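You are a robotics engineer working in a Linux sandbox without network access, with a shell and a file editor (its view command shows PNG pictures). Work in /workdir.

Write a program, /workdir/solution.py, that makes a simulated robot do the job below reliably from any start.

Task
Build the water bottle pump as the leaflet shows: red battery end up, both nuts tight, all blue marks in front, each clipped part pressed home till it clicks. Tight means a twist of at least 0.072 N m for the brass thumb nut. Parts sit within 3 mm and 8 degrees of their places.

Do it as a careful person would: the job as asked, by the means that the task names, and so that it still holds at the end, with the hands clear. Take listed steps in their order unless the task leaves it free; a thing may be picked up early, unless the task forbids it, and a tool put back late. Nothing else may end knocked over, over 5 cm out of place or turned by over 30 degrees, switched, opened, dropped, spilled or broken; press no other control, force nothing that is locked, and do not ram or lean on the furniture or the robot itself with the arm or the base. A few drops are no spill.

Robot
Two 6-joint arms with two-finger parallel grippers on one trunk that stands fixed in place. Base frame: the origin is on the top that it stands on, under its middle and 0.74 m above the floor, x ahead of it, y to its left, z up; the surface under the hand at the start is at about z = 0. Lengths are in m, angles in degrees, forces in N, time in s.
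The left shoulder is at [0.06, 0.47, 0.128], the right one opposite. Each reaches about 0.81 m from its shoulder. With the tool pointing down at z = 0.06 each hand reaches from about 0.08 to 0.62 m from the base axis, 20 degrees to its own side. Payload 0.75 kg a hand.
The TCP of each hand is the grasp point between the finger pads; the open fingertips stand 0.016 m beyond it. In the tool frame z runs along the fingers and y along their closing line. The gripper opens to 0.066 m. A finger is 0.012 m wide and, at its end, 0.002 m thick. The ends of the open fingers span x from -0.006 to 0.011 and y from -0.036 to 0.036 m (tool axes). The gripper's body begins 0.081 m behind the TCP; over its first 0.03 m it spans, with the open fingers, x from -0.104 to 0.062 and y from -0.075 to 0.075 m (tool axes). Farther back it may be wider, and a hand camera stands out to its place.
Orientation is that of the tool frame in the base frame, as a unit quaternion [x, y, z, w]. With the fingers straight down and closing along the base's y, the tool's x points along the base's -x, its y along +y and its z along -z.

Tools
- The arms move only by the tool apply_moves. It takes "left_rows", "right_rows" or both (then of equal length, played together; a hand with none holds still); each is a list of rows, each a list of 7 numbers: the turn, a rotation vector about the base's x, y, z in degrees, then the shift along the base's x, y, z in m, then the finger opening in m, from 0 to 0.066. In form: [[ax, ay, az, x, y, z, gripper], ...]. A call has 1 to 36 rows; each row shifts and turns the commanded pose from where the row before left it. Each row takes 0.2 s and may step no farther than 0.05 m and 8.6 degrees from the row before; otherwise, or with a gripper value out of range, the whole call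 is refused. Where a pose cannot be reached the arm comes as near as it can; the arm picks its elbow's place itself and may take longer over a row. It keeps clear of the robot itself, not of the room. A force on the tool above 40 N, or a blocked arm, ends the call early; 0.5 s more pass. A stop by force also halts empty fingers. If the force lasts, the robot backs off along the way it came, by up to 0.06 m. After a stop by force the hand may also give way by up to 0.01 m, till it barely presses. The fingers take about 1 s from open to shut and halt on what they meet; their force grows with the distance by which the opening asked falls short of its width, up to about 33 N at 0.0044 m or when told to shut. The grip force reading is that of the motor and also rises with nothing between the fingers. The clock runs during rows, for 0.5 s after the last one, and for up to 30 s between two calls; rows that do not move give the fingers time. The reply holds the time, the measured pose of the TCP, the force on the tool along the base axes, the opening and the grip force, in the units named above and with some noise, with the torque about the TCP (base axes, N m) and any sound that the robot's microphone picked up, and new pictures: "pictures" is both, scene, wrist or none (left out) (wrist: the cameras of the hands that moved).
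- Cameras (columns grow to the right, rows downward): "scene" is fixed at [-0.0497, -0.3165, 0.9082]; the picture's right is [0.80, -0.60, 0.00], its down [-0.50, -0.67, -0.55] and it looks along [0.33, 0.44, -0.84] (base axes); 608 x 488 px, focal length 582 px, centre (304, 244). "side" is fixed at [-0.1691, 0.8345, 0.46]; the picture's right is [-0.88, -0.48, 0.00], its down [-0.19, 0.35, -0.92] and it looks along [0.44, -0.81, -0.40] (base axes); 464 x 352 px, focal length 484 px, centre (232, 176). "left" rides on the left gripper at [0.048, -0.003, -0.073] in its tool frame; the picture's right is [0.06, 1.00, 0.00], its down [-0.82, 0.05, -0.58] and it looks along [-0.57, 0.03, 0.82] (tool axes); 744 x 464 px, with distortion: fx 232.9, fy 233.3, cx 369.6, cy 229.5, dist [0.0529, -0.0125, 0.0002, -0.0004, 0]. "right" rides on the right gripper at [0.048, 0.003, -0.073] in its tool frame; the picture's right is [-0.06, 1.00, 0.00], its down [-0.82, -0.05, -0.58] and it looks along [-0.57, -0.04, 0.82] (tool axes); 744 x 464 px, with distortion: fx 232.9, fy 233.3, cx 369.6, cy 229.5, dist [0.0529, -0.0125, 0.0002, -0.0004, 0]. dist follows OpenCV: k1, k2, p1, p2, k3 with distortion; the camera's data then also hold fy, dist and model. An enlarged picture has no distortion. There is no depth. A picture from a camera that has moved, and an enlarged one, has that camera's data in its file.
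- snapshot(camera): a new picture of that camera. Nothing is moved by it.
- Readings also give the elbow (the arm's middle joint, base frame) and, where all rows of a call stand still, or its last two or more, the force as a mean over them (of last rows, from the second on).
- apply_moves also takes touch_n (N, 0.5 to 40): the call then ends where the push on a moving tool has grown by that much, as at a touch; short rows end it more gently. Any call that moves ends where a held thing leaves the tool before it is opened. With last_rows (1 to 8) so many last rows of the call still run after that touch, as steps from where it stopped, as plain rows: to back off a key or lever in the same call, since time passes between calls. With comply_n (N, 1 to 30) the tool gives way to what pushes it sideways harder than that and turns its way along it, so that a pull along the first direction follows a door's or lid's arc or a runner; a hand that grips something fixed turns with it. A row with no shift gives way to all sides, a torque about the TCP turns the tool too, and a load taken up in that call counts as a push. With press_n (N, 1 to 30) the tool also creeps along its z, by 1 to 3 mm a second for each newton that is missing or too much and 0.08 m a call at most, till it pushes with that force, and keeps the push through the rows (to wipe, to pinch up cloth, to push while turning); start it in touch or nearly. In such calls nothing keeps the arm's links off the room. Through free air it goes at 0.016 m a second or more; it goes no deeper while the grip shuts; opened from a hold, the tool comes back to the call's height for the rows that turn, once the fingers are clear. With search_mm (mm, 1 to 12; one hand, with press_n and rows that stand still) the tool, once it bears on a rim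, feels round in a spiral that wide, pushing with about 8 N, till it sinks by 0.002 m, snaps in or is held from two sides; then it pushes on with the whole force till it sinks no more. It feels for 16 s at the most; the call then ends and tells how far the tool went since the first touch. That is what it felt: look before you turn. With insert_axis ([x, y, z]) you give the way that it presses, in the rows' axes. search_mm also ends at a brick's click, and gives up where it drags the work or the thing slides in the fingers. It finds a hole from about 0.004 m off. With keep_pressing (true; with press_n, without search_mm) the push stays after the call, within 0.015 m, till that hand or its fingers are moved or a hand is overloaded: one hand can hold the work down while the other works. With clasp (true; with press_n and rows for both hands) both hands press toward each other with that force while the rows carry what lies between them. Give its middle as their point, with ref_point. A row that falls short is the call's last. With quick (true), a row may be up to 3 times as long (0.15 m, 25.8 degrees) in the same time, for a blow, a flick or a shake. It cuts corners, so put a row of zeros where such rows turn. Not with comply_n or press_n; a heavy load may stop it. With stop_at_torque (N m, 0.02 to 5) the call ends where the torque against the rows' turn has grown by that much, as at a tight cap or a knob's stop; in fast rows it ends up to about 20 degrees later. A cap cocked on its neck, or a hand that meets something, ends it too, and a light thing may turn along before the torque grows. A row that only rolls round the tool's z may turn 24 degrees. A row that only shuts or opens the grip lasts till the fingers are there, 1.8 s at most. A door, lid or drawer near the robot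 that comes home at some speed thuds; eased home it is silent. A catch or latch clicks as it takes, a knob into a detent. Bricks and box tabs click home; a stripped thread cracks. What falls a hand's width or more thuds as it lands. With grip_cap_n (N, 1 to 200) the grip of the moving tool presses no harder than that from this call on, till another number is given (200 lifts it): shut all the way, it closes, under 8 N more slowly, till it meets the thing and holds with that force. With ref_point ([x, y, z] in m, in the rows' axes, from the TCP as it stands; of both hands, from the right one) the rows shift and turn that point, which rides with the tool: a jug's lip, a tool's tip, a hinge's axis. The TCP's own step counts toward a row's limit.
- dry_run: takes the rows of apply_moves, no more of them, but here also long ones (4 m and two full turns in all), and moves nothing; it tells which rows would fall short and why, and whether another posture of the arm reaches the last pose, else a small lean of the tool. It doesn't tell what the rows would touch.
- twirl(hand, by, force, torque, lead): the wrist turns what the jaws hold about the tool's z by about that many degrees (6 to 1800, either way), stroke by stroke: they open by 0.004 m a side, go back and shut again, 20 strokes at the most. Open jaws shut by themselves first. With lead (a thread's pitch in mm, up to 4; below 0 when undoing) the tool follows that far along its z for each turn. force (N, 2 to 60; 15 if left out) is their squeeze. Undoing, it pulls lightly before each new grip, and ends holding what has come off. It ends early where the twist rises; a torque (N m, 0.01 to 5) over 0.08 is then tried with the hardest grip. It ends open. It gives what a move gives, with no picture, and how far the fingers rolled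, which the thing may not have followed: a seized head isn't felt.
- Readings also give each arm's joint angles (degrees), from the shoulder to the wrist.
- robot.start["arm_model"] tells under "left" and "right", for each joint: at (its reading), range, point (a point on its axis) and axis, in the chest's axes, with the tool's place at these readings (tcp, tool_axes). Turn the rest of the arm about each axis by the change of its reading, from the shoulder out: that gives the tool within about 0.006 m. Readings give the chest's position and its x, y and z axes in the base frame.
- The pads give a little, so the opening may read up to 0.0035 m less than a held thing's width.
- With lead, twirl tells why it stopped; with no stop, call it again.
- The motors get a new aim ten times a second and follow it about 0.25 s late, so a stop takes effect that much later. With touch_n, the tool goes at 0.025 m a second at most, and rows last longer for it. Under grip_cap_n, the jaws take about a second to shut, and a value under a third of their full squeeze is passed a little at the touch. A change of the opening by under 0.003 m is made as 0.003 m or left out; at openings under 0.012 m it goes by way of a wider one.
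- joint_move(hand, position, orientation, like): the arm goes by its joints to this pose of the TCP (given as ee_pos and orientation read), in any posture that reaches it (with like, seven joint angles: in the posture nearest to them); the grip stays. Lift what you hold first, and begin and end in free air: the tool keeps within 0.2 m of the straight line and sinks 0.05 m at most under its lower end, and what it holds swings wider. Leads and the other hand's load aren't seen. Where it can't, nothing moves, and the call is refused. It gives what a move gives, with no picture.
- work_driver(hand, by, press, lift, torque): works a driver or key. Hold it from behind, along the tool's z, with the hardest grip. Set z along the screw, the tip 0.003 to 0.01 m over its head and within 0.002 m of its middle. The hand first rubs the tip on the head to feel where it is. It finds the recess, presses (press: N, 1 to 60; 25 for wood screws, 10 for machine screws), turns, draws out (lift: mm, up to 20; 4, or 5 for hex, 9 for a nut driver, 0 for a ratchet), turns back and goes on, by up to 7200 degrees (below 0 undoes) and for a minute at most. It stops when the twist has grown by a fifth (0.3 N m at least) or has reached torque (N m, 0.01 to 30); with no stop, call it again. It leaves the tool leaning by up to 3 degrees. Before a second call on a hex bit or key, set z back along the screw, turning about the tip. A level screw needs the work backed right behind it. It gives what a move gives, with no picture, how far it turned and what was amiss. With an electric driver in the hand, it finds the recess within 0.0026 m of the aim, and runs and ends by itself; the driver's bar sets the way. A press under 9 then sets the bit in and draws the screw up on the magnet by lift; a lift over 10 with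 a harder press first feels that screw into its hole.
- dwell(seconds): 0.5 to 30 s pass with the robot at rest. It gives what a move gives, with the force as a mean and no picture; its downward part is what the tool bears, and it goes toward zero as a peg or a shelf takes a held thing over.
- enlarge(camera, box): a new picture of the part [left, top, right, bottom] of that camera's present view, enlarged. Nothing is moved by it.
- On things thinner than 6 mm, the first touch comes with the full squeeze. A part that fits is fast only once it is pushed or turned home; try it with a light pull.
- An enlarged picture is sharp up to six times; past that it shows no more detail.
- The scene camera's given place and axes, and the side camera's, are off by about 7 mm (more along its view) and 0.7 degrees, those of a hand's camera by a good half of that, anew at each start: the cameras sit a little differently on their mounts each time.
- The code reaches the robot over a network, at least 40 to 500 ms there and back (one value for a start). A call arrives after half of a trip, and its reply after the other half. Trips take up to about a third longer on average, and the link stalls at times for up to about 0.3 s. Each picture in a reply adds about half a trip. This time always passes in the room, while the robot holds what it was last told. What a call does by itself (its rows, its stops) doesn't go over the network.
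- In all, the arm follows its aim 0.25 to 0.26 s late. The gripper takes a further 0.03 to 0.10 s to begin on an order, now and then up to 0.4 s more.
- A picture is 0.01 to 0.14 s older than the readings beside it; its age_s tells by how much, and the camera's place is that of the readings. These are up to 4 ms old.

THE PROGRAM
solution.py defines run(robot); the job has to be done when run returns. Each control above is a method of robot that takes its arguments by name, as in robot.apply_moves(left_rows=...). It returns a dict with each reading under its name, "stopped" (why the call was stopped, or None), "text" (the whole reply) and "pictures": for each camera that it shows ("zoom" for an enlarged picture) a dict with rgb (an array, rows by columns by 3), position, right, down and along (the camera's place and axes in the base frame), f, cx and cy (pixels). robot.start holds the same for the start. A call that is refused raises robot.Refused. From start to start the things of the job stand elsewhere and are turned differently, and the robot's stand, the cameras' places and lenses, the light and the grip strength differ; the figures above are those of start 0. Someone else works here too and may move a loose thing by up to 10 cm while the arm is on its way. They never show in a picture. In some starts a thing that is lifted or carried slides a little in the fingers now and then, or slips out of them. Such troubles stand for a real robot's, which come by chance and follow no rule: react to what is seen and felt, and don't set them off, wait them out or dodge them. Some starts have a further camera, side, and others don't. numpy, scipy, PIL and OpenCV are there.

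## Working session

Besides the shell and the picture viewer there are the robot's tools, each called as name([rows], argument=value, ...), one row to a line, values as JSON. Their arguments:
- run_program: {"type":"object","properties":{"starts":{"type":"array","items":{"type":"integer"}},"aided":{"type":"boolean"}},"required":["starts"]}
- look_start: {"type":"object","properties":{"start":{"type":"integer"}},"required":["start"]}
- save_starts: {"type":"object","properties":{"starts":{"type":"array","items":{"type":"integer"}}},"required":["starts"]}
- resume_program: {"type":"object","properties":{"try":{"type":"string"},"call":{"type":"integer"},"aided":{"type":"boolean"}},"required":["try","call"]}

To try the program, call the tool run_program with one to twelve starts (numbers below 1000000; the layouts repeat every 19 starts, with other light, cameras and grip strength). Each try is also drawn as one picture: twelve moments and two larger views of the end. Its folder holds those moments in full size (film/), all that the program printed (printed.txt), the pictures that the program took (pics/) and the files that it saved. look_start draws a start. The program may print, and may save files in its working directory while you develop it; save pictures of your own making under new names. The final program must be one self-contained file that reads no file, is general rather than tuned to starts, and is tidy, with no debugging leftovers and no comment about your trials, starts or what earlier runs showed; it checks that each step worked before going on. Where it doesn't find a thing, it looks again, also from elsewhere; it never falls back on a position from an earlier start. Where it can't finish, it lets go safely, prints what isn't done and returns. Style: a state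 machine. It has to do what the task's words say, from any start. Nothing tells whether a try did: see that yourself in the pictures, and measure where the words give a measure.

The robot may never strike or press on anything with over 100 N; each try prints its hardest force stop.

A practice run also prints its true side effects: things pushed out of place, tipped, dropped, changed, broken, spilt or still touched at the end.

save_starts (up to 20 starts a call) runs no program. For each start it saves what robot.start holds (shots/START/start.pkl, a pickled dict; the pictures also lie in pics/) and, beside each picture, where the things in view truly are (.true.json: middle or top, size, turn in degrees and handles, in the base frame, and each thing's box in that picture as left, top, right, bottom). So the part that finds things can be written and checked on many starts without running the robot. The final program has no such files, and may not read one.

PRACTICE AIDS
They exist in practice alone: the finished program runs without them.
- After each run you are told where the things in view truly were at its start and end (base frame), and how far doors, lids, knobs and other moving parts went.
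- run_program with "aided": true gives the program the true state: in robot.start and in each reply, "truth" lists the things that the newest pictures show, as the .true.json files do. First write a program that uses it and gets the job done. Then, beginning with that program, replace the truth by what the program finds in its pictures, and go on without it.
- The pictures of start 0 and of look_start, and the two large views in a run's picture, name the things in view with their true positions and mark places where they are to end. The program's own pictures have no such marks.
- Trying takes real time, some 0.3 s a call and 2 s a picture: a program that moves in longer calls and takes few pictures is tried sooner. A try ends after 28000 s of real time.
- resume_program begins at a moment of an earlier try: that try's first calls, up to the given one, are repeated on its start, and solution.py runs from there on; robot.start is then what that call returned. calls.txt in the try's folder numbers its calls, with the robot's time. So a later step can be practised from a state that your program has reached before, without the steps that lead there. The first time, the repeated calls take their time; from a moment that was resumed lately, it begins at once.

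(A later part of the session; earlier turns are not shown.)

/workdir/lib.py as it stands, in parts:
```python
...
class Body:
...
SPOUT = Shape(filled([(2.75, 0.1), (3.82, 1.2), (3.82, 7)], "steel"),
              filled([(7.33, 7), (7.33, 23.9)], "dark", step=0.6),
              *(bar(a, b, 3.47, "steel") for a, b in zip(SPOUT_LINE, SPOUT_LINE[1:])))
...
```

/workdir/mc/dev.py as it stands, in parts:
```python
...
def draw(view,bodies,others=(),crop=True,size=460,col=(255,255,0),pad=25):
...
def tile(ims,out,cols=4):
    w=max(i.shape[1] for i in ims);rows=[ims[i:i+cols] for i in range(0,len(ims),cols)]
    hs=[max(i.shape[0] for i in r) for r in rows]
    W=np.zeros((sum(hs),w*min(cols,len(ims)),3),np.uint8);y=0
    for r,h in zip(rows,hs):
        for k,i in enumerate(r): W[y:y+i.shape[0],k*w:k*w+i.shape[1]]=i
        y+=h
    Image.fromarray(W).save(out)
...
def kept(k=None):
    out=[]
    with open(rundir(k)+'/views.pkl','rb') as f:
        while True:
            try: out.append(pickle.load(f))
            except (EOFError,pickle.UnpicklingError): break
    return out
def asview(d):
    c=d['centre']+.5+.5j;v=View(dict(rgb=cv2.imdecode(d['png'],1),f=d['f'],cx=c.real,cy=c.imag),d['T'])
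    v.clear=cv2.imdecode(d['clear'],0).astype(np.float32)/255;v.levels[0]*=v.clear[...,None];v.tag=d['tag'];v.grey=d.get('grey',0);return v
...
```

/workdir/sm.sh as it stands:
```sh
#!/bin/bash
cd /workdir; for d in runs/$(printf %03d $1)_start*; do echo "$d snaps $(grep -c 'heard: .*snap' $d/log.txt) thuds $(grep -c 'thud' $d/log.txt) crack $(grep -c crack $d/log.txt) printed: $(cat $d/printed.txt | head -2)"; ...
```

run_program(starts=[166,167,168,169,170,171,172,173,174,175,176,177])

```text
start 166: the program ran to its end; ended at 1758 s after 1001 calls; force stops 0; side effects: none; picture: runs/055_start166/film.png
truly, at the start (base frame, m): red valve middle [0.25, 0.023, 0.017], turned -121.0 degrees; blue battery middle [0.31, 0.185, 0.042], turned -90.0 degrees; white spacer middle [0.31, 0.25, 0.043], turned -90.0 degrees; white spacer middle [0.31, 0.31, 0.043], turned -90.0 degrees; green circuit board middle [0.395, 0.25, 0.027], turned -90.0 degrees; blue lamp ring middle [0.271, -0.158, 0.013], turned -169.0 degrees; pump head middle [0.254, 0.287, 0.02], turned 23.0 degrees; pump motor middle [0.274, 0.091, 0.021], turned -155.0 degrees; brass thumb nut middle [0.24, -0.015, 0.014], turned -90.0 degrees; brass thumb nut middle [0.246, -0.109, 0.014], turned 174.0 degrees; black pump shell middle [0.414, -0.025, 0.038], turned 82.0 degrees; grey pump lid middle [0.32, -0.05, 0.022], turned -90.0 degrees; silver key middle [0.14, -0.152, 0.008], turned -67.0 degrees; steel spout middle [0.439, -0.14, 0.014], turned 134.0 degrees; pump base middle [0.345, 0.085, 0.067], turned -90.0 degrees; pump parts board middle [0.325, 0.085, 0.026], turned -90.0 degrees
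truly, at the end (base frame, m): red valve middle [0.346, 0.097, 0.057], turned 86.0 degrees; blue battery middle [0.345, 0.07, 0.082], turned -134.0 degrees; white spacer middle [0.346, 0.051, 0.082], turned -137.0 degrees; white spacer middle [0.345, 0.12, 0.082], turned -148.0 degrees; green circuit board middle [0.344, 0.086, 0.121], turned -90.0 degrees; blue lamp ring middle [0.345, 0.069, 0.153], turned 45.0 degrees; pump head middle [0.346, 0.096, 0.066], turned 170.0 degrees; pump motor middle [0.346, 0.096, 0.092], turned 86.0 degrees; brass thumb nut middle [0.346, 0.051, 0.123], turned 34.0 degrees; brass thumb nut middle [0.345, 0.119, 0.123], turned 98.0 degrees; black pump shell middle [0.346, 0.085, 0.09], turned -90.0 degrees; grey pump lid middle [0.346, 0.085, 0.145], turned -89.0 degrees; silver key middle [0.346, 0.069, 0.16], turned -65.0 degrees; steel spout middle [0.345, 0.144, 0.177], turned -89.0 degrees; tea towel middle [0.291, 0.532, 0.02], its own corners [[0.404, 0.457, 0.029], [0.404, 0.606, 0.005], [0.19, 0.606, 0.005], [0.182, 0.461, 0.024]], 25% lying open; white towel tub middle [0.293, 0.53, 0.025], turned -90.0 degrees

start 167: the program ran to its end; ended at 1658 s after 902 calls; force stops 0; side effects: none; picture: runs/055_start167/film.png
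truly, at the start (base frame, m): red valve middle [0.294, 0.128, 0.017], turned -22.0 degrees; blue battery middle [0.31, 0.185, 0.042], turned -90.0 degrees; white spacer middle [0.31, 0.25, 0.043], turned -90.0 degrees; white spacer middle [0.31, 0.31, 0.043], turned -90.0 degrees; green circuit board middle [0.395, 0.25, 0.027], turned -90.0 degrees; blue lamp ring middle [0.344, -0.239, 0.009], turned 163.0 degrees; pump head middle [0.177, 0.267, 0.015], turned -84.0 degrees; pump motor middle [0.202, 0.203, 0.021], turned 27.0 degrees; brass thumb nut middle [0.256, -0.041, 0.014], turned -76.0 degrees; brass thumb nut middle [0.247, -0.082, 0.014], turned -60.0 degrees; black pump shell middle [0.381, -0.158, 0.056], turned 177.0 degrees; grey pump lid middle [0.169, -0.069, 0.018], turned 88.0 degrees; silver key middle [0.256, -0.167, 0.016], turned -174.0 degrees; steel spout middle [0.416, 0.094, 0.016], turned 120.0 degrees; pump base middle [0.345, 0.085, 0.067], turned -90.0 degrees; pump parts board middle [0.325, 0.085, 0.026], turned -90.0 degrees
truly, at the end (base frame, m): red valve middle [0.346, 0.096, 0.058], turned -96.0 degrees; blue battery middle [0.345, 0.07, 0.082], turned -137.0 degrees; white spacer middle [0.346, 0.119, 0.082], turned -148.0 degrees; white spacer middle [0.345, 0.051, 0.082], turned -154.0 degrees; green circuit board middle [0.345, 0.085, 0.121], turned -91.0 degrees; blue lamp ring middle [0.345, 0.069, 0.153], turned -32.0 degrees; pump head middle [0.345, 0.096, 0.066], turned 8.0 degrees; pump motor middle [0.345, 0.096, 0.092], turned 111.0 degrees; brass thumb nut middle [0.345, 0.051, 0.123], turned -179.0 degrees; brass thumb nut middle [0.345, 0.119, 0.123], turned 6.0 degrees; black pump shell middle [0.345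, 0.085, 0.09], turned -91.0 degrees; grey pump lid middle [0.345, 0.085, 0.145], turned -91.0 degrees; silver key middle [0.345, 0.069, 0.16], turned -125.0 degrees; steel spout middle [0.346, 0.144, 0.177], turned -91.0 degrees; tea towel middle [0.291, 0.532, 0.02], its own corners [[0.404, 0.457, 0.029], [0.404, 0.606, 0.005], [0.19, 0.606, 0.005], [0.182, 0.461, 0.024]], 25% lying open; white towel tub middle [0.293, 0.53, 0.025], turned -90.0 degrees

start 168: the program ran to its end; ended at 1707 s after 976 calls; force stops 0; side effects: none; picture: runs/055_start168/film.png
truly, at the start (base frame, m): red valve middle [0.362, 0.17, 0.017], turned -102.0 degrees; blue battery middle [0.291, 0.173, 0.042], turned 65.0 degrees; white spacer middle [0.31, 0.25, 0.043], turned -90.0 degrees; white spacer middle [0.31, 0.31, 0.043], turned -90.0 degrees; green circuit board middle [0.395, 0.25, 0.027], turned -90.0 degrees; blue lamp ring middle [0.35, -0.227, 0.012], turned -68.0 degrees; pump head middle [0.14, 0.346, 0.011], turned -77.0 degrees; pump motor middle [0.27, 0.116, 0.021], turned 1.0 degrees; brass thumb nut middle [0.264, -0.018, 0.014], turned 4.0 degrees; brass thumb nut middle [0.26, -0.098, 0.014], turned 44.0 degrees; black pump shell middle [0.444, 0.083, 0.038], turned 77.0 degrees; grey pump lid middle [0.32, -0.05, 0.022], turned -90.0 degrees; silver key middle [0.265, -0.136, 0.017], turned -26.0 degrees; steel spout middle [0.469, -0.097, 0.011], turned -99.0 degrees; pump base middle [0.345, 0.085, 0.067], turned -90.0 degrees; pump parts board middle [0.325, 0.085, 0.026], turned -90.0 degrees
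truly, at the end (base frame, m): red valve middle [0.345, 0.096, 0.057], turned 137.0 degrees; blue battery middle [0.344, 0.07, 0.082], turned 20.0 degrees; white spacer middle [0.344, 0.051, 0.082], turned -133.0 degrees; white spacer middle [0.344, 0.119, 0.082], turned 24.0 degrees; green circuit board middle [0.344, 0.084, 0.121], turned -90.0 degrees; blue lamp ring middle [0.344, 0.07, 0.153], turned 103.0 degrees; pump motor middle [0.345, 0.096, 0.092], turned 94.0 degrees; brass thumb nut middle [0.345, 0.119, 0.123], turned 100.0 degrees; brass thumb nut middle [0.345, 0.051, 0.123], turned 69.0 degrees; black pump shell middle [0.345, 0.085, 0.09], turned -93.0 degrees; grey pump lid middle [0.345, 0.085, 0.145], turned -93.0 degrees; silver key middle [0.344, 0.069, 0.16], turned 44.0 degrees; steel spout middle [0.348, 0.144, 0.177], turned -93.0 degrees; tea towel middle [0.291, 0.532, 0.02], its own corners [[0.404, 0.457, 0.029], [0.404, 0.606, 0.005], [0.19, 0.606, 0.005], [0.182, 0.461, 0.024]], 25% lying open; white towel tub middle [0.293, 0.53, 0.025], turned -90.0 degrees; teal vegetable brush middle [0.287, 0.736, 0.012], turned -178.0 degrees

start 169: the program ran to its end; ended at 2019 s after 931 calls; force stops 0; side effects: none; picture: runs/055_start169/film.png
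truly, at the start (base frame, m): red valve middle [0.446, 0.244, 0.017], turned -175.0 degrees; blue battery middle [0.298, 0.159, 0.042], turned -98.0 degrees; white spacer middle [0.31, 0.2, 0.043], turned -90.0 degrees; white spacer middle [0.31, 0.26, 0.043], turned -90.0 degrees; green circuit board middle [0.395, 0.2, 0.027], turned -90.0 degrees; blue lamp ring middle [0.352, -0.251, 0.013], turned 2.0 degrees; pump head middle [0.364, 0.333, 0.02], turned 57.0 degrees; pump motor middle [0.247, 0.32, 0.021], turned 52.0 degrees; brass thumb nut middle [0.24, -0.065, 0.014], turned -90.0 degrees; brass thumb nut middle [0.24, -0.12, 0.014], turned -90.0 degrees; black pump shell middle [0.448, 0.023, 0.038], turned -126.0 degrees; grey pump lid middle [0.319, -0.087, 0.022], turned 31.0 degrees; silver key middle [0.314, -0.191, 0.017], turned 34.0 degrees; steel spout middle [0.435, -0.09, 0.016], turned -151.0 degrees; pump base middle [0.345, 0.035, 0.067], turned -90.0 degrees; pump parts board middle [0.325, 0.035, 0.026], turned -90.0 degrees
truly, at the end (base frame, m): red valve middle [0.346, 0.046, 0.057], turned 97.0 degrees; blue battery middle [0.345, 0.02, 0.082], turned -127.0 degrees; white spacer middle [0.346, 0.069, 0.082], turned 47.0 degrees; white spacer middle [0.345, 0.001, 0.082], turned -33.0 degrees; green circuit board middle [0.345, 0.035, 0.121], turned -91.0 degrees; blue lamp ring middle [0.345, 0.019, 0.153], turned -63.0 degrees; pump head middle [0.345, 0.046, 0.066], turned -2.0 degrees; pump motor middle [0.345, 0.046, 0.092], turned 82.0 degrees; brass thumb nut middle [0.345, 0.001, 0.123], turned 131.0 degrees; brass thumb nut middle [0.345, 0.069, 0.123], turned 47.0 degrees; black pump shell middle [0.345, 0.035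, 0.09], turned -91.0 degrees; grey pump lid middle [0.345, 0.035, 0.145], turned -91.0 degrees; silver key middle [0.345, 0.019, 0.16], turned -172.0 degrees; steel spout middle [0.345, 0.094, 0.177], turned -90.0 degrees; tea towel middle [0.291, 0.482, 0.02], its own corners [[0.404, 0.407, 0.029], [0.404, 0.556, 0.005], [0.19, 0.556, 0.005], [0.182, 0.411, 0.024]], 25% lying open; white towel tub middle [0.293, 0.48, 0.025], turned -90.0 degrees

start 170: the program ran to its end; ended at 1895 s after 1004 calls; force stops 0; side effects: none; picture: runs/055_start170/film.png
truly, at the start (base frame, m): red valve middle [0.264, 0.114, 0.017], turned -128.0 degrees; blue battery middle [0.31, 0.135, 0.042], turned -90.0 degrees; white spacer middle [0.31, 0.2, 0.043], turned -90.0 degrees; white spacer middle [0.31, 0.26, 0.043], turned -90.0 degrees; green circuit board middle [0.395, 0.2, 0.027], turned -90.0 degrees; blue lamp ring middle [0.316, -0.284, 0.01], turned 106.0 degrees; pump head middle [0.284, 0.051, 0.02], turned 11.0 degrees; pump motor middle [0.195, 0.182, 0.021], turned 28.0 degrees; brass thumb nut middle [0.24, -0.065, 0.014], turned -90.0 degrees; brass thumb nut middle [0.24, -0.12, 0.014], turned -90.0 degrees; black pump shell middle [0.458, -0.015, 0.038], turned 96.0 degrees; grey pump lid middle [0.332, -0.149, 0.022], turned -55.0 degrees; silver key middle [0.204, -0.176, 0.017], turned -95.0 degrees; steel spout middle [0.439, -0.129, 0.016], turned -114.0 degrees; pump base middle [0.345, 0.035, 0.067], turned -90.0 degrees; pump parts board middle [0.325, 0.035, 0.026], turned -90.0 degrees
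truly, at the end (base frame, m): red valve middle [0.346, 0.045, 0.057], turned -38.0 degrees; blue battery middle [0.345, 0.019, 0.082], turned -61.0 degrees; white spacer middle [0.345, 0.0, 0.082], turned 130.0 degrees; white spacer middle [0.346, 0.068, 0.082], turned 48.0 degrees; green circuit board middle [0.345, 0.034, 0.121], turned -90.0 degrees; blue lamp ring middle [0.345, 0.019, 0.153], turned -105.0 degrees; pump head middle [0.345, 0.045, 0.066], turned -60.0 degrees; pump motor middle [0.345, 0.045, 0.092], turned -100.0 degrees; brass thumb nut middle [0.345, 0.0, 0.123], turned -162.0 degrees; brass thumb nut middle [0.345, 0.068, 0.123], turned 150.0 degrees; black pump shell middle [0.345, 0.034, 0.09], turned -91.0 degrees; grey pump lid middle [0.345, 0.034, 0.145], turned -90.0 degrees; silver key middle [0.345, 0.018, 0.16], turned 150.0 degrees; steel spout middle [0.345, 0.093, 0.177], turned -89.0 degrees; tea towel middle [0.291, 0.482, 0.02], its own corners [[0.404, 0.407, 0.029], [0.404, 0.556, 0.005], [0.19, 0.556, 0.005], [0.182, 0.411, 0.024]], 25% lying open; white towel tub middle [0.293, 0.48, 0.025], turned -90.0 degrees

start 171: the program ran to its end; ended at 1906 s after 941 calls; force stops 0; side effects: none; picture: runs/055_start171/film.png
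truly, at the start (base frame, m): red valve middle [0.343, 0.182, 0.017], turned -21.0 degrees; blue battery middle [0.297, 0.214, 0.042], turned 35.0 degrees; white spacer middle [0.31, 0.25, 0.043], turned -90.0 degrees; white spacer middle [0.31, 0.31, 0.043], turned -90.0 degrees; green circuit board middle [0.395, 0.25, 0.027], turned -90.0 degrees; blue lamp ring middle [0.327, -0.161, 0.013], turned -132.0 degrees; pump head middle [0.277, 0.409, 0.016], turned -47.0 degrees; pump motor middle [0.408, 0.337, 0.021], turned -145.0 degrees; brass thumb nut middle [0.24, -0.015, 0.014], turned -90.0 degrees; brass thumb nut middle [0.24, -0.07, 0.014], turned -90.0 degrees; black pump shell middle [0.437, -0.036, 0.038], turned 108.0 degrees; grey pump lid middle [0.312, -0.068, 0.022], turned -74.0 degrees; silver key middle [0.165, -0.171, 0.008], turned 10.0 degrees; steel spout middle [0.461, -0.191, 0.013], turned -1.0 degrees; pump base middle [0.345, 0.085, 0.067], turned -90.0 degrees; pump parts board middle [0.325, 0.085, 0.026], turned -90.0 degrees
truly, at the end (base frame, m): red valve middle [0.346, 0.096, 0.057], turned -65.0 degrees; blue battery middle [0.345, 0.07, 0.082], turned 22.0 degrees; white spacer middle [0.346, 0.119, 0.082], turned 39.0 degrees; white spacer middle [0.345, 0.051, 0.082], turned -157.0 degrees; green circuit board middle [0.345, 0.084, 0.121], turned -91.0 degrees; blue lamp ring middle [0.345, 0.07, 0.153], turned 170.0 degrees; pump head middle [0.346, 0.096, 0.066], turned 122.0 degrees; pump motor middle [0.346, 0.096, 0.092], turned 58.0 degrees; brass thumb nut middle [0.345, 0.051, 0.123], turned 109.0 degrees; brass thumb nut middle [0.346, 0.119, 0.123], turned 101.0 degrees; black pump shell middle [0.346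, 0.085, 0.09], turned -93.0 degrees; grey pump lid middle [0.346, 0.085, 0.145], turned -93.0 degrees; silver key middle [0.345, 0.069, 0.16], turned 74.0 degrees; steel spout middle [0.348, 0.144, 0.177], turned -92.0 degrees; tea towel middle [0.291, 0.532, 0.02], its own corners [[0.404, 0.457, 0.029], [0.404, 0.606, 0.005], [0.19, 0.606, 0.005], [0.182, 0.461, 0.024]], 25% lying open; white towel tub middle [0.293, 0.53, 0.025], turned -90.0 degrees

start 172: the program ran to its end; ended at 1807 s after 966 calls; force stops 0; side effects: none; picture: runs/055_start172/film.png
truly, at the start (base frame, m): red valve middle [0.258, 0.033, 0.017], turned 173.0 degrees; blue battery middle [0.3, 0.205, 0.042], turned 109.0 degrees; white spacer middle [0.31, 0.25, 0.043], turned -90.0 degrees; white spacer middle [0.31, 0.31, 0.043], turned -90.0 degrees; green circuit board middle [0.395, 0.25, 0.027], turned -90.0 degrees; blue lamp ring middle [0.354, -0.236, 0.009], turned 103.0 degrees; pump head middle [0.203, 0.235, 0.02], turned -34.0 degrees; pump motor middle [0.422, 0.345, 0.021], turned -33.0 degrees; brass thumb nut middle [0.269, -0.051, 0.014], turned 146.0 degrees; brass thumb nut middle [0.256, -0.093, 0.014], turned -54.0 degrees; black pump shell middle [0.453, 0.046, 0.038], turned 82.0 degrees; grey pump lid middle [0.32, -0.05, 0.022], turned -90.0 degrees; silver key middle [0.279, -0.147, 0.017], turned -37.0 degrees; steel spout middle [0.465, -0.122, 0.013], turned -98.0 degrees; pump base middle [0.345, 0.085, 0.067], turned -90.0 degrees; pump parts board middle [0.325, 0.085, 0.026], turned -90.0 degrees
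truly, at the end (base frame, m): red valve middle [0.345, 0.095, 0.057], turned -83.0 degrees; blue battery middle [0.345, 0.069, 0.082], turned -109.0 degrees; white spacer middle [0.346, 0.118, 0.082], turned 30.0 degrees; white spacer middle [0.346, 0.05, 0.082], turned -150.0 degrees; green circuit board middle [0.344, 0.084, 0.121], turned -91.0 degrees; blue lamp ring middle [0.345, 0.069, 0.153], turned -81.0 degrees; pump head middle [0.345, 0.096, 0.066], turned 120.0 degrees; pump motor middle [0.345, 0.096, 0.092], turned 85.0 degrees; brass thumb nut middle [0.345, 0.051, 0.123], turned -41.0 degrees; brass thumb nut middle [0.345, 0.119, 0.123], turned -36.0 degrees; black pump shell middle [0.345, 0.085, 0.09], turned -92.0 degrees; grey pump lid middle [0.345, 0.085, 0.145], turned -92.0 degrees; silver key middle [0.345, 0.069, 0.16], turned -85.0 degrees; steel spout middle [0.346, 0.143, 0.177], turned -91.0 degrees; tea towel middle [0.291, 0.532, 0.02], its own corners [[0.404, 0.457, 0.029], [0.404, 0.606, 0.005], [0.19, 0.606, 0.005], [0.182, 0.461, 0.024]], 25% lying open; white towel tub middle [0.293, 0.53, 0.025], turned -90.0 degrees

start 173: the program ran to its end; ended at 2132 s after 993 calls; force stops 0; side effects: none; picture: runs/055_start173/film.png
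truly, at the start (base frame, m): red valve middle [0.284, 0.089, 0.017], turned -16.0 degrees; blue battery middle [0.296, 0.21, 0.042], turned -47.0 degrees; white spacer middle [0.31, 0.25, 0.043], turned -90.0 degrees; white spacer middle [0.31, 0.31, 0.043], turned -90.0 degrees; green circuit board middle [0.395, 0.25, 0.027], turned -90.0 degrees; blue lamp ring middle [0.352, -0.177, 0.013], turned 150.0 degrees; pump head middle [0.253, 0.183, 0.02], turned 93.0 degrees; pump motor middle [0.231, 0.431, 0.012], turned -140.0 degrees; brass thumb nut middle [0.24, -0.015, 0.014], turned -90.0 degrees; brass thumb nut middle [0.238, -0.114, 0.014], turned -102.0 degrees; black pump shell middle [0.447, -0.019, 0.038], turned -28.0 degrees; grey pump lid middle [0.32, -0.05, 0.022], turned -90.0 degrees; silver key middle [0.167, -0.127, 0.008], turned 61.0 degrees; steel spout middle [0.469, -0.115, 0.011], turned 142.0 degrees; pump base middle [0.345, 0.085, 0.067], turned -90.0 degrees; pump parts board middle [0.325, 0.085, 0.026], turned -90.0 degrees
truly, at the end (base frame, m): red valve middle [0.345, 0.096, 0.058], turned 75.0 degrees; blue battery middle [0.345, 0.07, 0.082], turned 113.0 degrees; white spacer middle [0.345, 0.052, 0.082], turned -140.0 degrees; white spacer middle [0.345, 0.119, 0.082], turned 25.0 degrees; green circuit board middle [0.345, 0.085, 0.121], turned -90.0 degrees; blue lamp ring middle [0.345, 0.07, 0.153], turned -59.0 degrees; pump head middle [0.345, 0.097, 0.066], turned -116.0 degrees; pump motor middle [0.345, 0.097, 0.092], turned -102.0 degrees; brass thumb nut middle [0.345, 0.12, 0.123], turned 100.0 degrees; brass thumb nut middle [0.345, 0.052, 0.123], turned -25.0 degrees; black pump shell middle [0.345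, 0.086, 0.09], turned -93.0 degrees; grey pump lid middle [0.345, 0.086, 0.144], turned -92.0 degrees; silver key middle [0.344, 0.07, 0.159], turned 70.0 degrees; steel spout middle [0.347, 0.145, 0.177], turned -91.0 degrees; tea towel middle [0.291, 0.532, 0.02], its own corners [[0.404, 0.457, 0.029], [0.404, 0.606, 0.005], [0.19, 0.606, 0.005], [0.182, 0.461, 0.024]], 25% lying open; white towel tub middle [0.293, 0.53, 0.025], turned -90.0 degrees

start 174: the program ran to its end; ended at 1754 s after 871 calls; force stops 0; side effects: none; picture: runs/055_start174/film.png
truly, at the start (base frame, m): red valve middle [0.394, 0.338, 0.017], turned -26.0 degrees; blue battery middle [0.328, 0.196, 0.042], turned 158.0 degrees; white spacer middle [0.31, 0.25, 0.043], turned -90.0 degrees; white spacer middle [0.31, 0.31, 0.043], turned -90.0 degrees; green circuit board middle [0.395, 0.25, 0.027], turned -90.0 degrees; blue lamp ring middle [0.146, -0.161, 0.004], turned 96.0 degrees; pump head middle [0.355, 0.365, 0.02], turned 75.0 degrees; pump motor middle [0.262, 0.137, 0.021], turned -40.0 degrees; brass thumb nut middle [0.24, -0.015, 0.014], turned -90.0 degrees; brass thumb nut middle [0.24, -0.07, 0.014], turned -90.0 degrees; black pump shell middle [0.415, -0.016, 0.038], turned 169.0 degrees; grey pump lid middle [0.304, -0.076, 0.022], turned 100.0 degrees; silver key middle [0.215, -0.138, 0.017], turned 42.0 degrees; steel spout middle [0.401, -0.114, 0.016], turned 142.0 degrees; tea towel middle [0.291, 0.532, 0.02], its own corners [[0.404, 0.457, 0.029], [0.404, 0.606, 0.005], [0.19, 0.606, 0.005], [0.182, 0.461, 0.024]], 25% lying open; white towel tub middle [0.293, 0.53, 0.025], turned -90.0 degrees
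truly, at the end (base frame, m): red valve middle [0.345, 0.096, 0.057], turned -87.0 degrees; blue battery middle [0.345, 0.07, 0.082], turned 118.0 degrees; white spacer middle [0.345, 0.051, 0.082], turned -109.0 degrees; white spacer middle [0.345, 0.119, 0.082], turned 30.0 degrees; green circuit board middle [0.345, 0.085, 0.121], turned -90.0 degrees; blue lamp ring middle [0.345, 0.068, 0.153], turned -125.0 degrees; pump head middle [0.345, 0.096, 0.066], turned -27.0 degrees; pump motor middle [0.345, 0.096, 0.092], turned 110.0 degrees; brass thumb nut middle [0.345, 0.119, 0.123], turned -150.0 degrees; brass thumb nut middle [0.345, 0.051, 0.123], turned 154.0 degrees; black pump shell middle [0.345, 0.085, 0.09], turned -89.0 degrees; grey pump lid middle [0.345, 0.085, 0.145], turned -89.0 degrees; silver key middle [0.345, 0.069, 0.16], turned 45.0 degrees; steel spout middle [0.343, 0.144, 0.177], turned -88.0 degrees; tea towel middle [0.291, 0.532, 0.02], its own corners [[0.404, 0.457, 0.029], [0.404, 0.606, 0.005], [0.19, 0.606, 0.005], [0.182, 0.461, 0.024]], 25% lying open; white towel tub middle [0.293, 0.53, 0.025], turned -90.0 degrees

start 175: the program ran to its end; ended at 2045 s after 886 calls; force stops 0; side effects: none; picture: runs/055_start175/film.png
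truly, at the start (base frame, m): red valve middle [0.255, 0.166, 0.017], turned -104.0 degrees; blue battery middle [0.3, 0.105, 0.042], turned 1.0 degrees; white spacer middle [0.31, 0.2, 0.043], turned -90.0 degrees; white spacer middle [0.31, 0.26, 0.043], turned -90.0 degrees; green circuit board middle [0.395, 0.2, 0.027], turned -90.0 degrees; blue lamp ring middle [0.346, -0.314, 0.004], turned 107.0 degrees; pump head middle [0.256, 0.098, 0.02], turned -8.0 degrees; pump motor middle [0.236, 0.004, 0.021], turned 103.0 degrees; brass thumb nut middle [0.24, -0.065, 0.014], turned -90.0 degrees; brass thumb nut middle [0.243, -0.146, 0.014], turned 136.0 degrees; black pump shell middle [0.435, 0.079, 0.038], turned 84.0 degrees; grey pump lid middle [0.32, -0.1, 0.022], turned -90.0 degrees; silver key middle [0.289, -0.191, 0.017], turned -52.0 degrees; steel spout middle [0.464, -0.089, 0.014], turned -129.0 degrees; pump base middle [0.345, 0.035, 0.067], turned -90.0 degrees; pump parts board middle [0.325, 0.035, 0.026], turned -90.0 degrees
truly, at the end (base frame, m): red valve middle [0.345, 0.045, 0.057], turned -135.0 degrees; blue battery middle [0.345, 0.019, 0.082], turned -89.0 degrees; white spacer middle [0.344, 0.001, 0.082], turned 121.0 degrees; white spacer middle [0.346, 0.068, 0.082], turned 48.0 degrees; green circuit board middle [0.345, 0.034, 0.121], turned -92.0 degrees; blue lamp ring middle [0.346, 0.02, 0.153], turned 25.0 degrees; pump head middle [0.345, 0.046, 0.066], turned -98.0 degrees; pump motor middle [0.345, 0.046, 0.092], turned 79.0 degrees; brass thumb nut middle [0.345, 0.001, 0.123], turned -171.0 degrees; brass thumb nut middle [0.346, 0.069, 0.123], turned -117.0 degrees; black pump shell middle [0.345, 0.035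, 0.09], turned -91.0 degrees; grey pump lid middle [0.345, 0.035, 0.145], turned -91.0 degrees; silver key middle [0.345, 0.019, 0.16], turned -130.0 degrees; steel spout middle [0.346, 0.094, 0.177], turned -91.0 degrees; tea towel middle [0.291, 0.482, 0.02], its own corners [[0.404, 0.407, 0.029], [0.404, 0.556, 0.005], [0.19, 0.556, 0.005], [0.182, 0.411, 0.024]], 25% lying open; white towel tub middle [0.293, 0.48, 0.025], turned -90.0 degrees

start 176: the program ran to its end; ended at 1590 s after 847 calls; force stops 0; side effects: none; picture: runs/055_start176/film.png
truly, at the start (base frame, m): red valve middle [0.363, 0.371, 0.017], turned -19.0 degrees; blue battery middle [0.292, 0.212, 0.042], turned -64.0 degrees; white spacer middle [0.31, 0.25, 0.043], turned -90.0 degrees; white spacer middle [0.31, 0.31, 0.043], turned -90.0 degrees; green circuit board middle [0.395, 0.25, 0.027], turned -90.0 degrees; blue lamp ring middle [0.284, -0.13, 0.013], turned 31.0 degrees; pump head middle [0.246, 0.022, 0.02], turned -10.0 degrees; pump motor middle [0.284, 0.126, 0.021], turned -13.0 degrees; brass thumb nut middle [0.248, -0.044, 0.014], turned 90.0 degrees; brass thumb nut middle [0.233, -0.11, 0.014], turned 2.0 degrees; black pump shell middle [0.404, -0.034, 0.038], turned 83.0 degrees; grey pump lid middle [0.32, -0.05, 0.022], turned -90.0 degrees; silver key middle [0.309, -0.234, 0.007], turned -78.0 degrees; steel spout middle [0.434, -0.143, 0.015], turned 120.0 degrees; pump base middle [0.345, 0.085, 0.067], turned -90.0 degrees; pump parts board middle [0.325, 0.085, 0.026], turned -90.0 degrees
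truly, at the end (base frame, m): red valve middle [0.345, 0.095, 0.057], turned -92.0 degrees; blue battery middle [0.345, 0.069, 0.082], turned 106.0 degrees; white spacer middle [0.345, 0.05, 0.082], turned -132.0 degrees; white spacer middle [0.345, 0.118, 0.082], turned -145.0 degrees; green circuit board middle [0.344, 0.085, 0.121], turned -90.0 degrees; blue lamp ring middle [0.346, 0.068, 0.153], turned 28.0 degrees; pump head middle [0.345, 0.095, 0.066], turned 14.0 degrees; pump motor middle [0.345, 0.096, 0.092], turned 95.0 degrees; brass thumb nut middle [0.345, 0.051, 0.123], turned -87.0 degrees; brass thumb nut middle [0.345, 0.119, 0.123], turned -158.0 degrees; black pump shell middle [0.345, 0.085, 0.09], turned -90.0 degrees; grey pump lid middle [0.345, 0.085, 0.145], turned -90.0 degrees; silver key middle [0.345, 0.069, 0.16], turned 85.0 degrees; steel spout middle [0.345, 0.143, 0.177], turned -89.0 degrees; tea towel middle [0.291, 0.532, 0.02], its own corners [[0.404, 0.457, 0.029], [0.404, 0.606, 0.005], [0.19, 0.606, 0.005], [0.182, 0.461, 0.024]], 25% lying open; white towel tub middle [0.293, 0.53, 0.025], turned -90.0 degrees

start 177: the program ran to its end; ended at 1771 s after 980 calls; force stops 0; side effects: none; picture: runs/055_start177/film.png
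truly, at the start (base frame, m): red valve middle [0.202, 0.203, 0.017], turned 159.0 degrees; blue battery middle [0.334, 0.154, 0.042], turned 174.0 degrees; white spacer middle [0.31, 0.2, 0.043], turned -90.0 degrees; white spacer middle [0.31, 0.26, 0.043], turned -90.0 degrees; green circuit board middle [0.395, 0.2, 0.027], turned -90.0 degrees; blue lamp ring middle [0.185, -0.221, 0.011], turned 117.0 degrees; pump head middle [0.148, 0.351, 0.011], turned 178.0 degrees; pump motor middle [0.246, 0.0, 0.021], turned 163.0 degrees; brass thumb nut middle [0.247, -0.109, 0.014], turned 171.0 degrees; brass thumb nut middle [0.259, -0.173, 0.014], turned -151.0 degrees; black pump shell middle [0.448, -0.11, 0.038], turned 12.0 degrees; grey pump lid middle [0.32, -0.1, 0.022], turned -90.0 degrees; silver key middle [0.315, -0.269, 0.017], turned 114.0 degrees; steel spout middle [0.394, -0.203, 0.016], turned -166.0 degrees; pump base middle [0.345, 0.035, 0.067], turned -90.0 degrees; pump parts board middle [0.325, 0.035, 0.026], turned -90.0 degrees
truly, at the end (base frame, m): red valve middle [0.344, 0.046, 0.057], turned 131.0 degrees; blue battery middle [0.344, 0.019, 0.082], turned 64.0 degrees; white spacer middle [0.344, 0.001, 0.082], turned 145.0 degrees; white spacer middle [0.345, 0.068, 0.082], turned -158.0 degrees; green circuit board middle [0.344, 0.034, 0.121], turned -91.0 degrees; blue lamp ring middle [0.345, 0.019, 0.153], turned -7.0 degrees; pump head middle [0.345, 0.046, 0.066], turned 12.0 degrees; pump motor middle [0.345, 0.046, 0.092], turned 78.0 degrees; brass thumb nut middle [0.345, 0.001, 0.123], turned -121.0 degrees; brass thumb nut middle [0.344, 0.069, 0.123], turned 51.0 degrees; black pump shell middle [0.345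, 0.035, 0.09], turned -91.0 degrees; grey pump lid middle [0.345, 0.035, 0.145], turned -91.0 degrees; silver key middle [0.344, 0.019, 0.16], turned -66.0 degrees; steel spout middle [0.342, 0.094, 0.177], turned -84.0 degrees; tea towel middle [0.291, 0.482, 0.02], its own corners [[0.404, 0.407, 0.029], [0.404, 0.556, 0.005], [0.19, 0.556, 0.005], [0.182, 0.411, 0.024]], 25% lying open; white towel tub middle [0.293, 0.48, 0.025], turned -90.0 degrees
```

```bash
cd /workdir; export OMP_NUM_THREADS=1 OPENBLAS_NUM_THREADS=1 && ./sm.sh 55 | cut -c1-200; grep -H -e "swivel" -e "RESULT spout" runs/055_*/log.txt | cut -c10-200; python3 - <<'EOF'
from dev import *
ims=[]
for s in range(166,178):
    for k in kept(f'55:{s}'):
        if k['tag'][0]=='swivel':
            im=draw(asview(k['views'][-1]),[Body(SPOUT,k['tag'][2])],crop=False,size=700)[:,220:-220].copy()
            cv2.putText(im,f"{s}",(4,14),0,.5,(0,255,255));ims.append(im)
tile(ims,'v/a.png',6)
EOF
```

```text
runs/055_start166 snaps 6 thuds 0 crack 0 printed: 
   527 TROUBLE the nut was not where it was expected
runs/055_start167 snaps 6 thuds 0 crack 0 printed: 
runs/055_start168 snaps 6 thuds 0 crack 0 printed: 
   938 TROUBLE the key was not where it was expected
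runs/055_start169 snaps 6 thuds 0 crack 0 printed: 
runs/055_start170 snaps 6 thuds 0 crack 0 printed: 
runs/055_start171 snaps 6 thuds 0 crack 0 printed: 
   887 TROUBLE the key was not where it was expected
runs/055_start172 snaps 6 thuds 0 crack 0 printed: 
   689 TROUBLE the shell has been moved
   704 TROUBLE the shell has been moved
runs/055_start173 snaps 6 thuds 0 crack 0 printed: 
   227 TROUBLE the motor was not where it was expected
   239 TROUBLE the motor was not where it was expected
   247 TROUBLE the motor was not where it was expected
   260 TROUBLE the left arm has fallen short
   300 TROUBLE the motor has been moved
   309 TROUBLE the motor was not where it was expected
runs/055_start174 snaps 6 thuds 0 crack 0 printed: 
   163 TROUBLE the head has been moved
   171 TROUBLE the head was not where it was expected
runs/055_start175 snaps 6 thuds 0 crack 0 printed: 
runs/055_start176 snaps 6 thuds 0 crack 0 printed: 
   380 TROUBLE the nut has been moved
   388 TROUBLE the nut was not where it was expected
runs/055_start177 snaps 6 thuds 0 crack 0 printed: 
   374 TROUBLE stopped in row 4 (left hand): the held thing left the tool; the commanded pose is now the measured one
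   807 TROUBLE there is no way to bring the spout to its seat
start166/log.txt:[877 1533s cpu97] swivel 0.052 [0.56, 0.65, 0.61, 0.88, 1.04, 0.68, 0.59, 0.47, 0.47]
start166/log.txt:[888 1555s cpu99] RESULT spout 0.604 [0.77, -0.17, 0.64, -0.17, 0.13, -0.1]
start167/log.txt:[788 1484s cpu179] swivel 1.132 [1.27, 1.15, 1.3, 1.12, 1.47, 1.12, 1.17, 1.16, 1.08]
start167/log.txt:[798 1500s cpu180] RESULT spout 0.56 [2.27, -0.36, 0.43, 0.11, 1.28, -0.31]
start168/log.txt:[866 1503s cpu106] swivel -0.521 [0.97, 1.02, 1.24, 1.67, 1.52, 1.5, 1.28, 1.16, 1.05]
start168/log.txt:[876 1523s cpu108] RESULT spout 0.648 [-0.34, -0.79, -0.17, 0.27, -0.18, 0.97]
start168/log.txt:[897 1564s cpu110] RESULT spout 0.671 [0.52, -0.22, 0.04, 0.31, 0.21, 0.04]
start169/log.txt:[841 1826s cpu106] swivel 0.498 [1.35, 1.25, 1.53, 1.24, 1.77, 1.68, 1.45, 1.54, 1.49]
start169/log.txt:[851 1848s cpu107] RESULT spout 0.689 [0.16, 0.14, 0.59, -0.01, 0.1, -0.03]
start170/log.txt:[839 1622s cpu102] swivel 0.374 [1.65, 1.68, 1.59, 1.72, 2.1, 2.02, 1.69, 1.65, 1.63]
start170/log.txt:[848 1639s cpu103] RESULT spout 0.616 [-0.42, -0.56, -0.79, -0.11, -0.07, -0.07]
start171/log.txt:[805 1635s cpu94] swivel 0.672 [1.47, 1.45, 1.51, 1.59, 1.94, 1.94, 1.57, 1.47, 1.57]
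start171/log.txt:[816 1658s cpu96] RESULT spout 0.653 [0.67, -0.8, 0.45, 0.47, 0.57, -0.33]
start172/log.txt:[862 1609s cpu128] swivel 0.791 [0.97, 0.97, 1.03, 1.09, 1.2, 1.2, 0.93, 0.91, 0.92]
start172/log.txt:[872 1629s cpu130] RESULT spout 0.637 [0.87, -0.46, 0.5, 0.44, 0.48, -0.38]
start173/log.txt:[871 1861s cpu134] swivel 0.813 [1.21, 1.35, 1.41, 1.33, 1.54, 1.93, 1.09, 1.33, 1.09]
start173/log.txt:[880 1884s cpu135] RESULT spout 0.624 [0.71, -0.16, 0.59, -0.14, 0.95, -0.39]
start174/log.txt:[770 1535s cpu91] swivel 0.49 [1.35, 1.35, 1.46, 1.43, 1.76, 1.6, 1.44, 1.43, 1.35]
start174/log.txt:[779 1553s cpu93] RESULT spout 0.681 [0.56, -0.07, 0.92, -0.23, 0.06, 0.24]
start175/log.txt:[804 1859s cpu105] swivel -0.849 [0.96, 0.65, 0.63, 1.03, 1.0, 0.59, 0.61, 0.7, 0.57]
start175/log.txt:[815 1884s cpu107] RESULT spout 0.714 [0.51, -0.17, -0.15, -0.21, 0.14, -0.06]
start176/log.txt:[758 1424s cpu91] swivel 0.995 [1.79, 1.74, 1.82, 1.99, 2.27, 2.3, 1.89, 1.87, 1.76]
start176/log.txt:[767 1440s cpu92] RESULT spout 0.687 [-0.01, 0.45, 1.44, 0.05, -0.14, -0.09]
start177/log.txt:[857 1541s cpu124] swivel 1.588 [0.98, 0.82, 0.86, 0.85, 1.1, 0.64, 0.64, 0.56, 0.68]
start177/log.txt:[870 1564s cpu126] RESULT spout 0.571 [-4.34, -0.96, 5.41, 0.72, -0.76, 1.2]
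start177/log.txt:[889 1601s cpu128] RESULT spout 0.633 [-0.36, 0.1, 5.23, 0.21, -0.0, -0.15]
```

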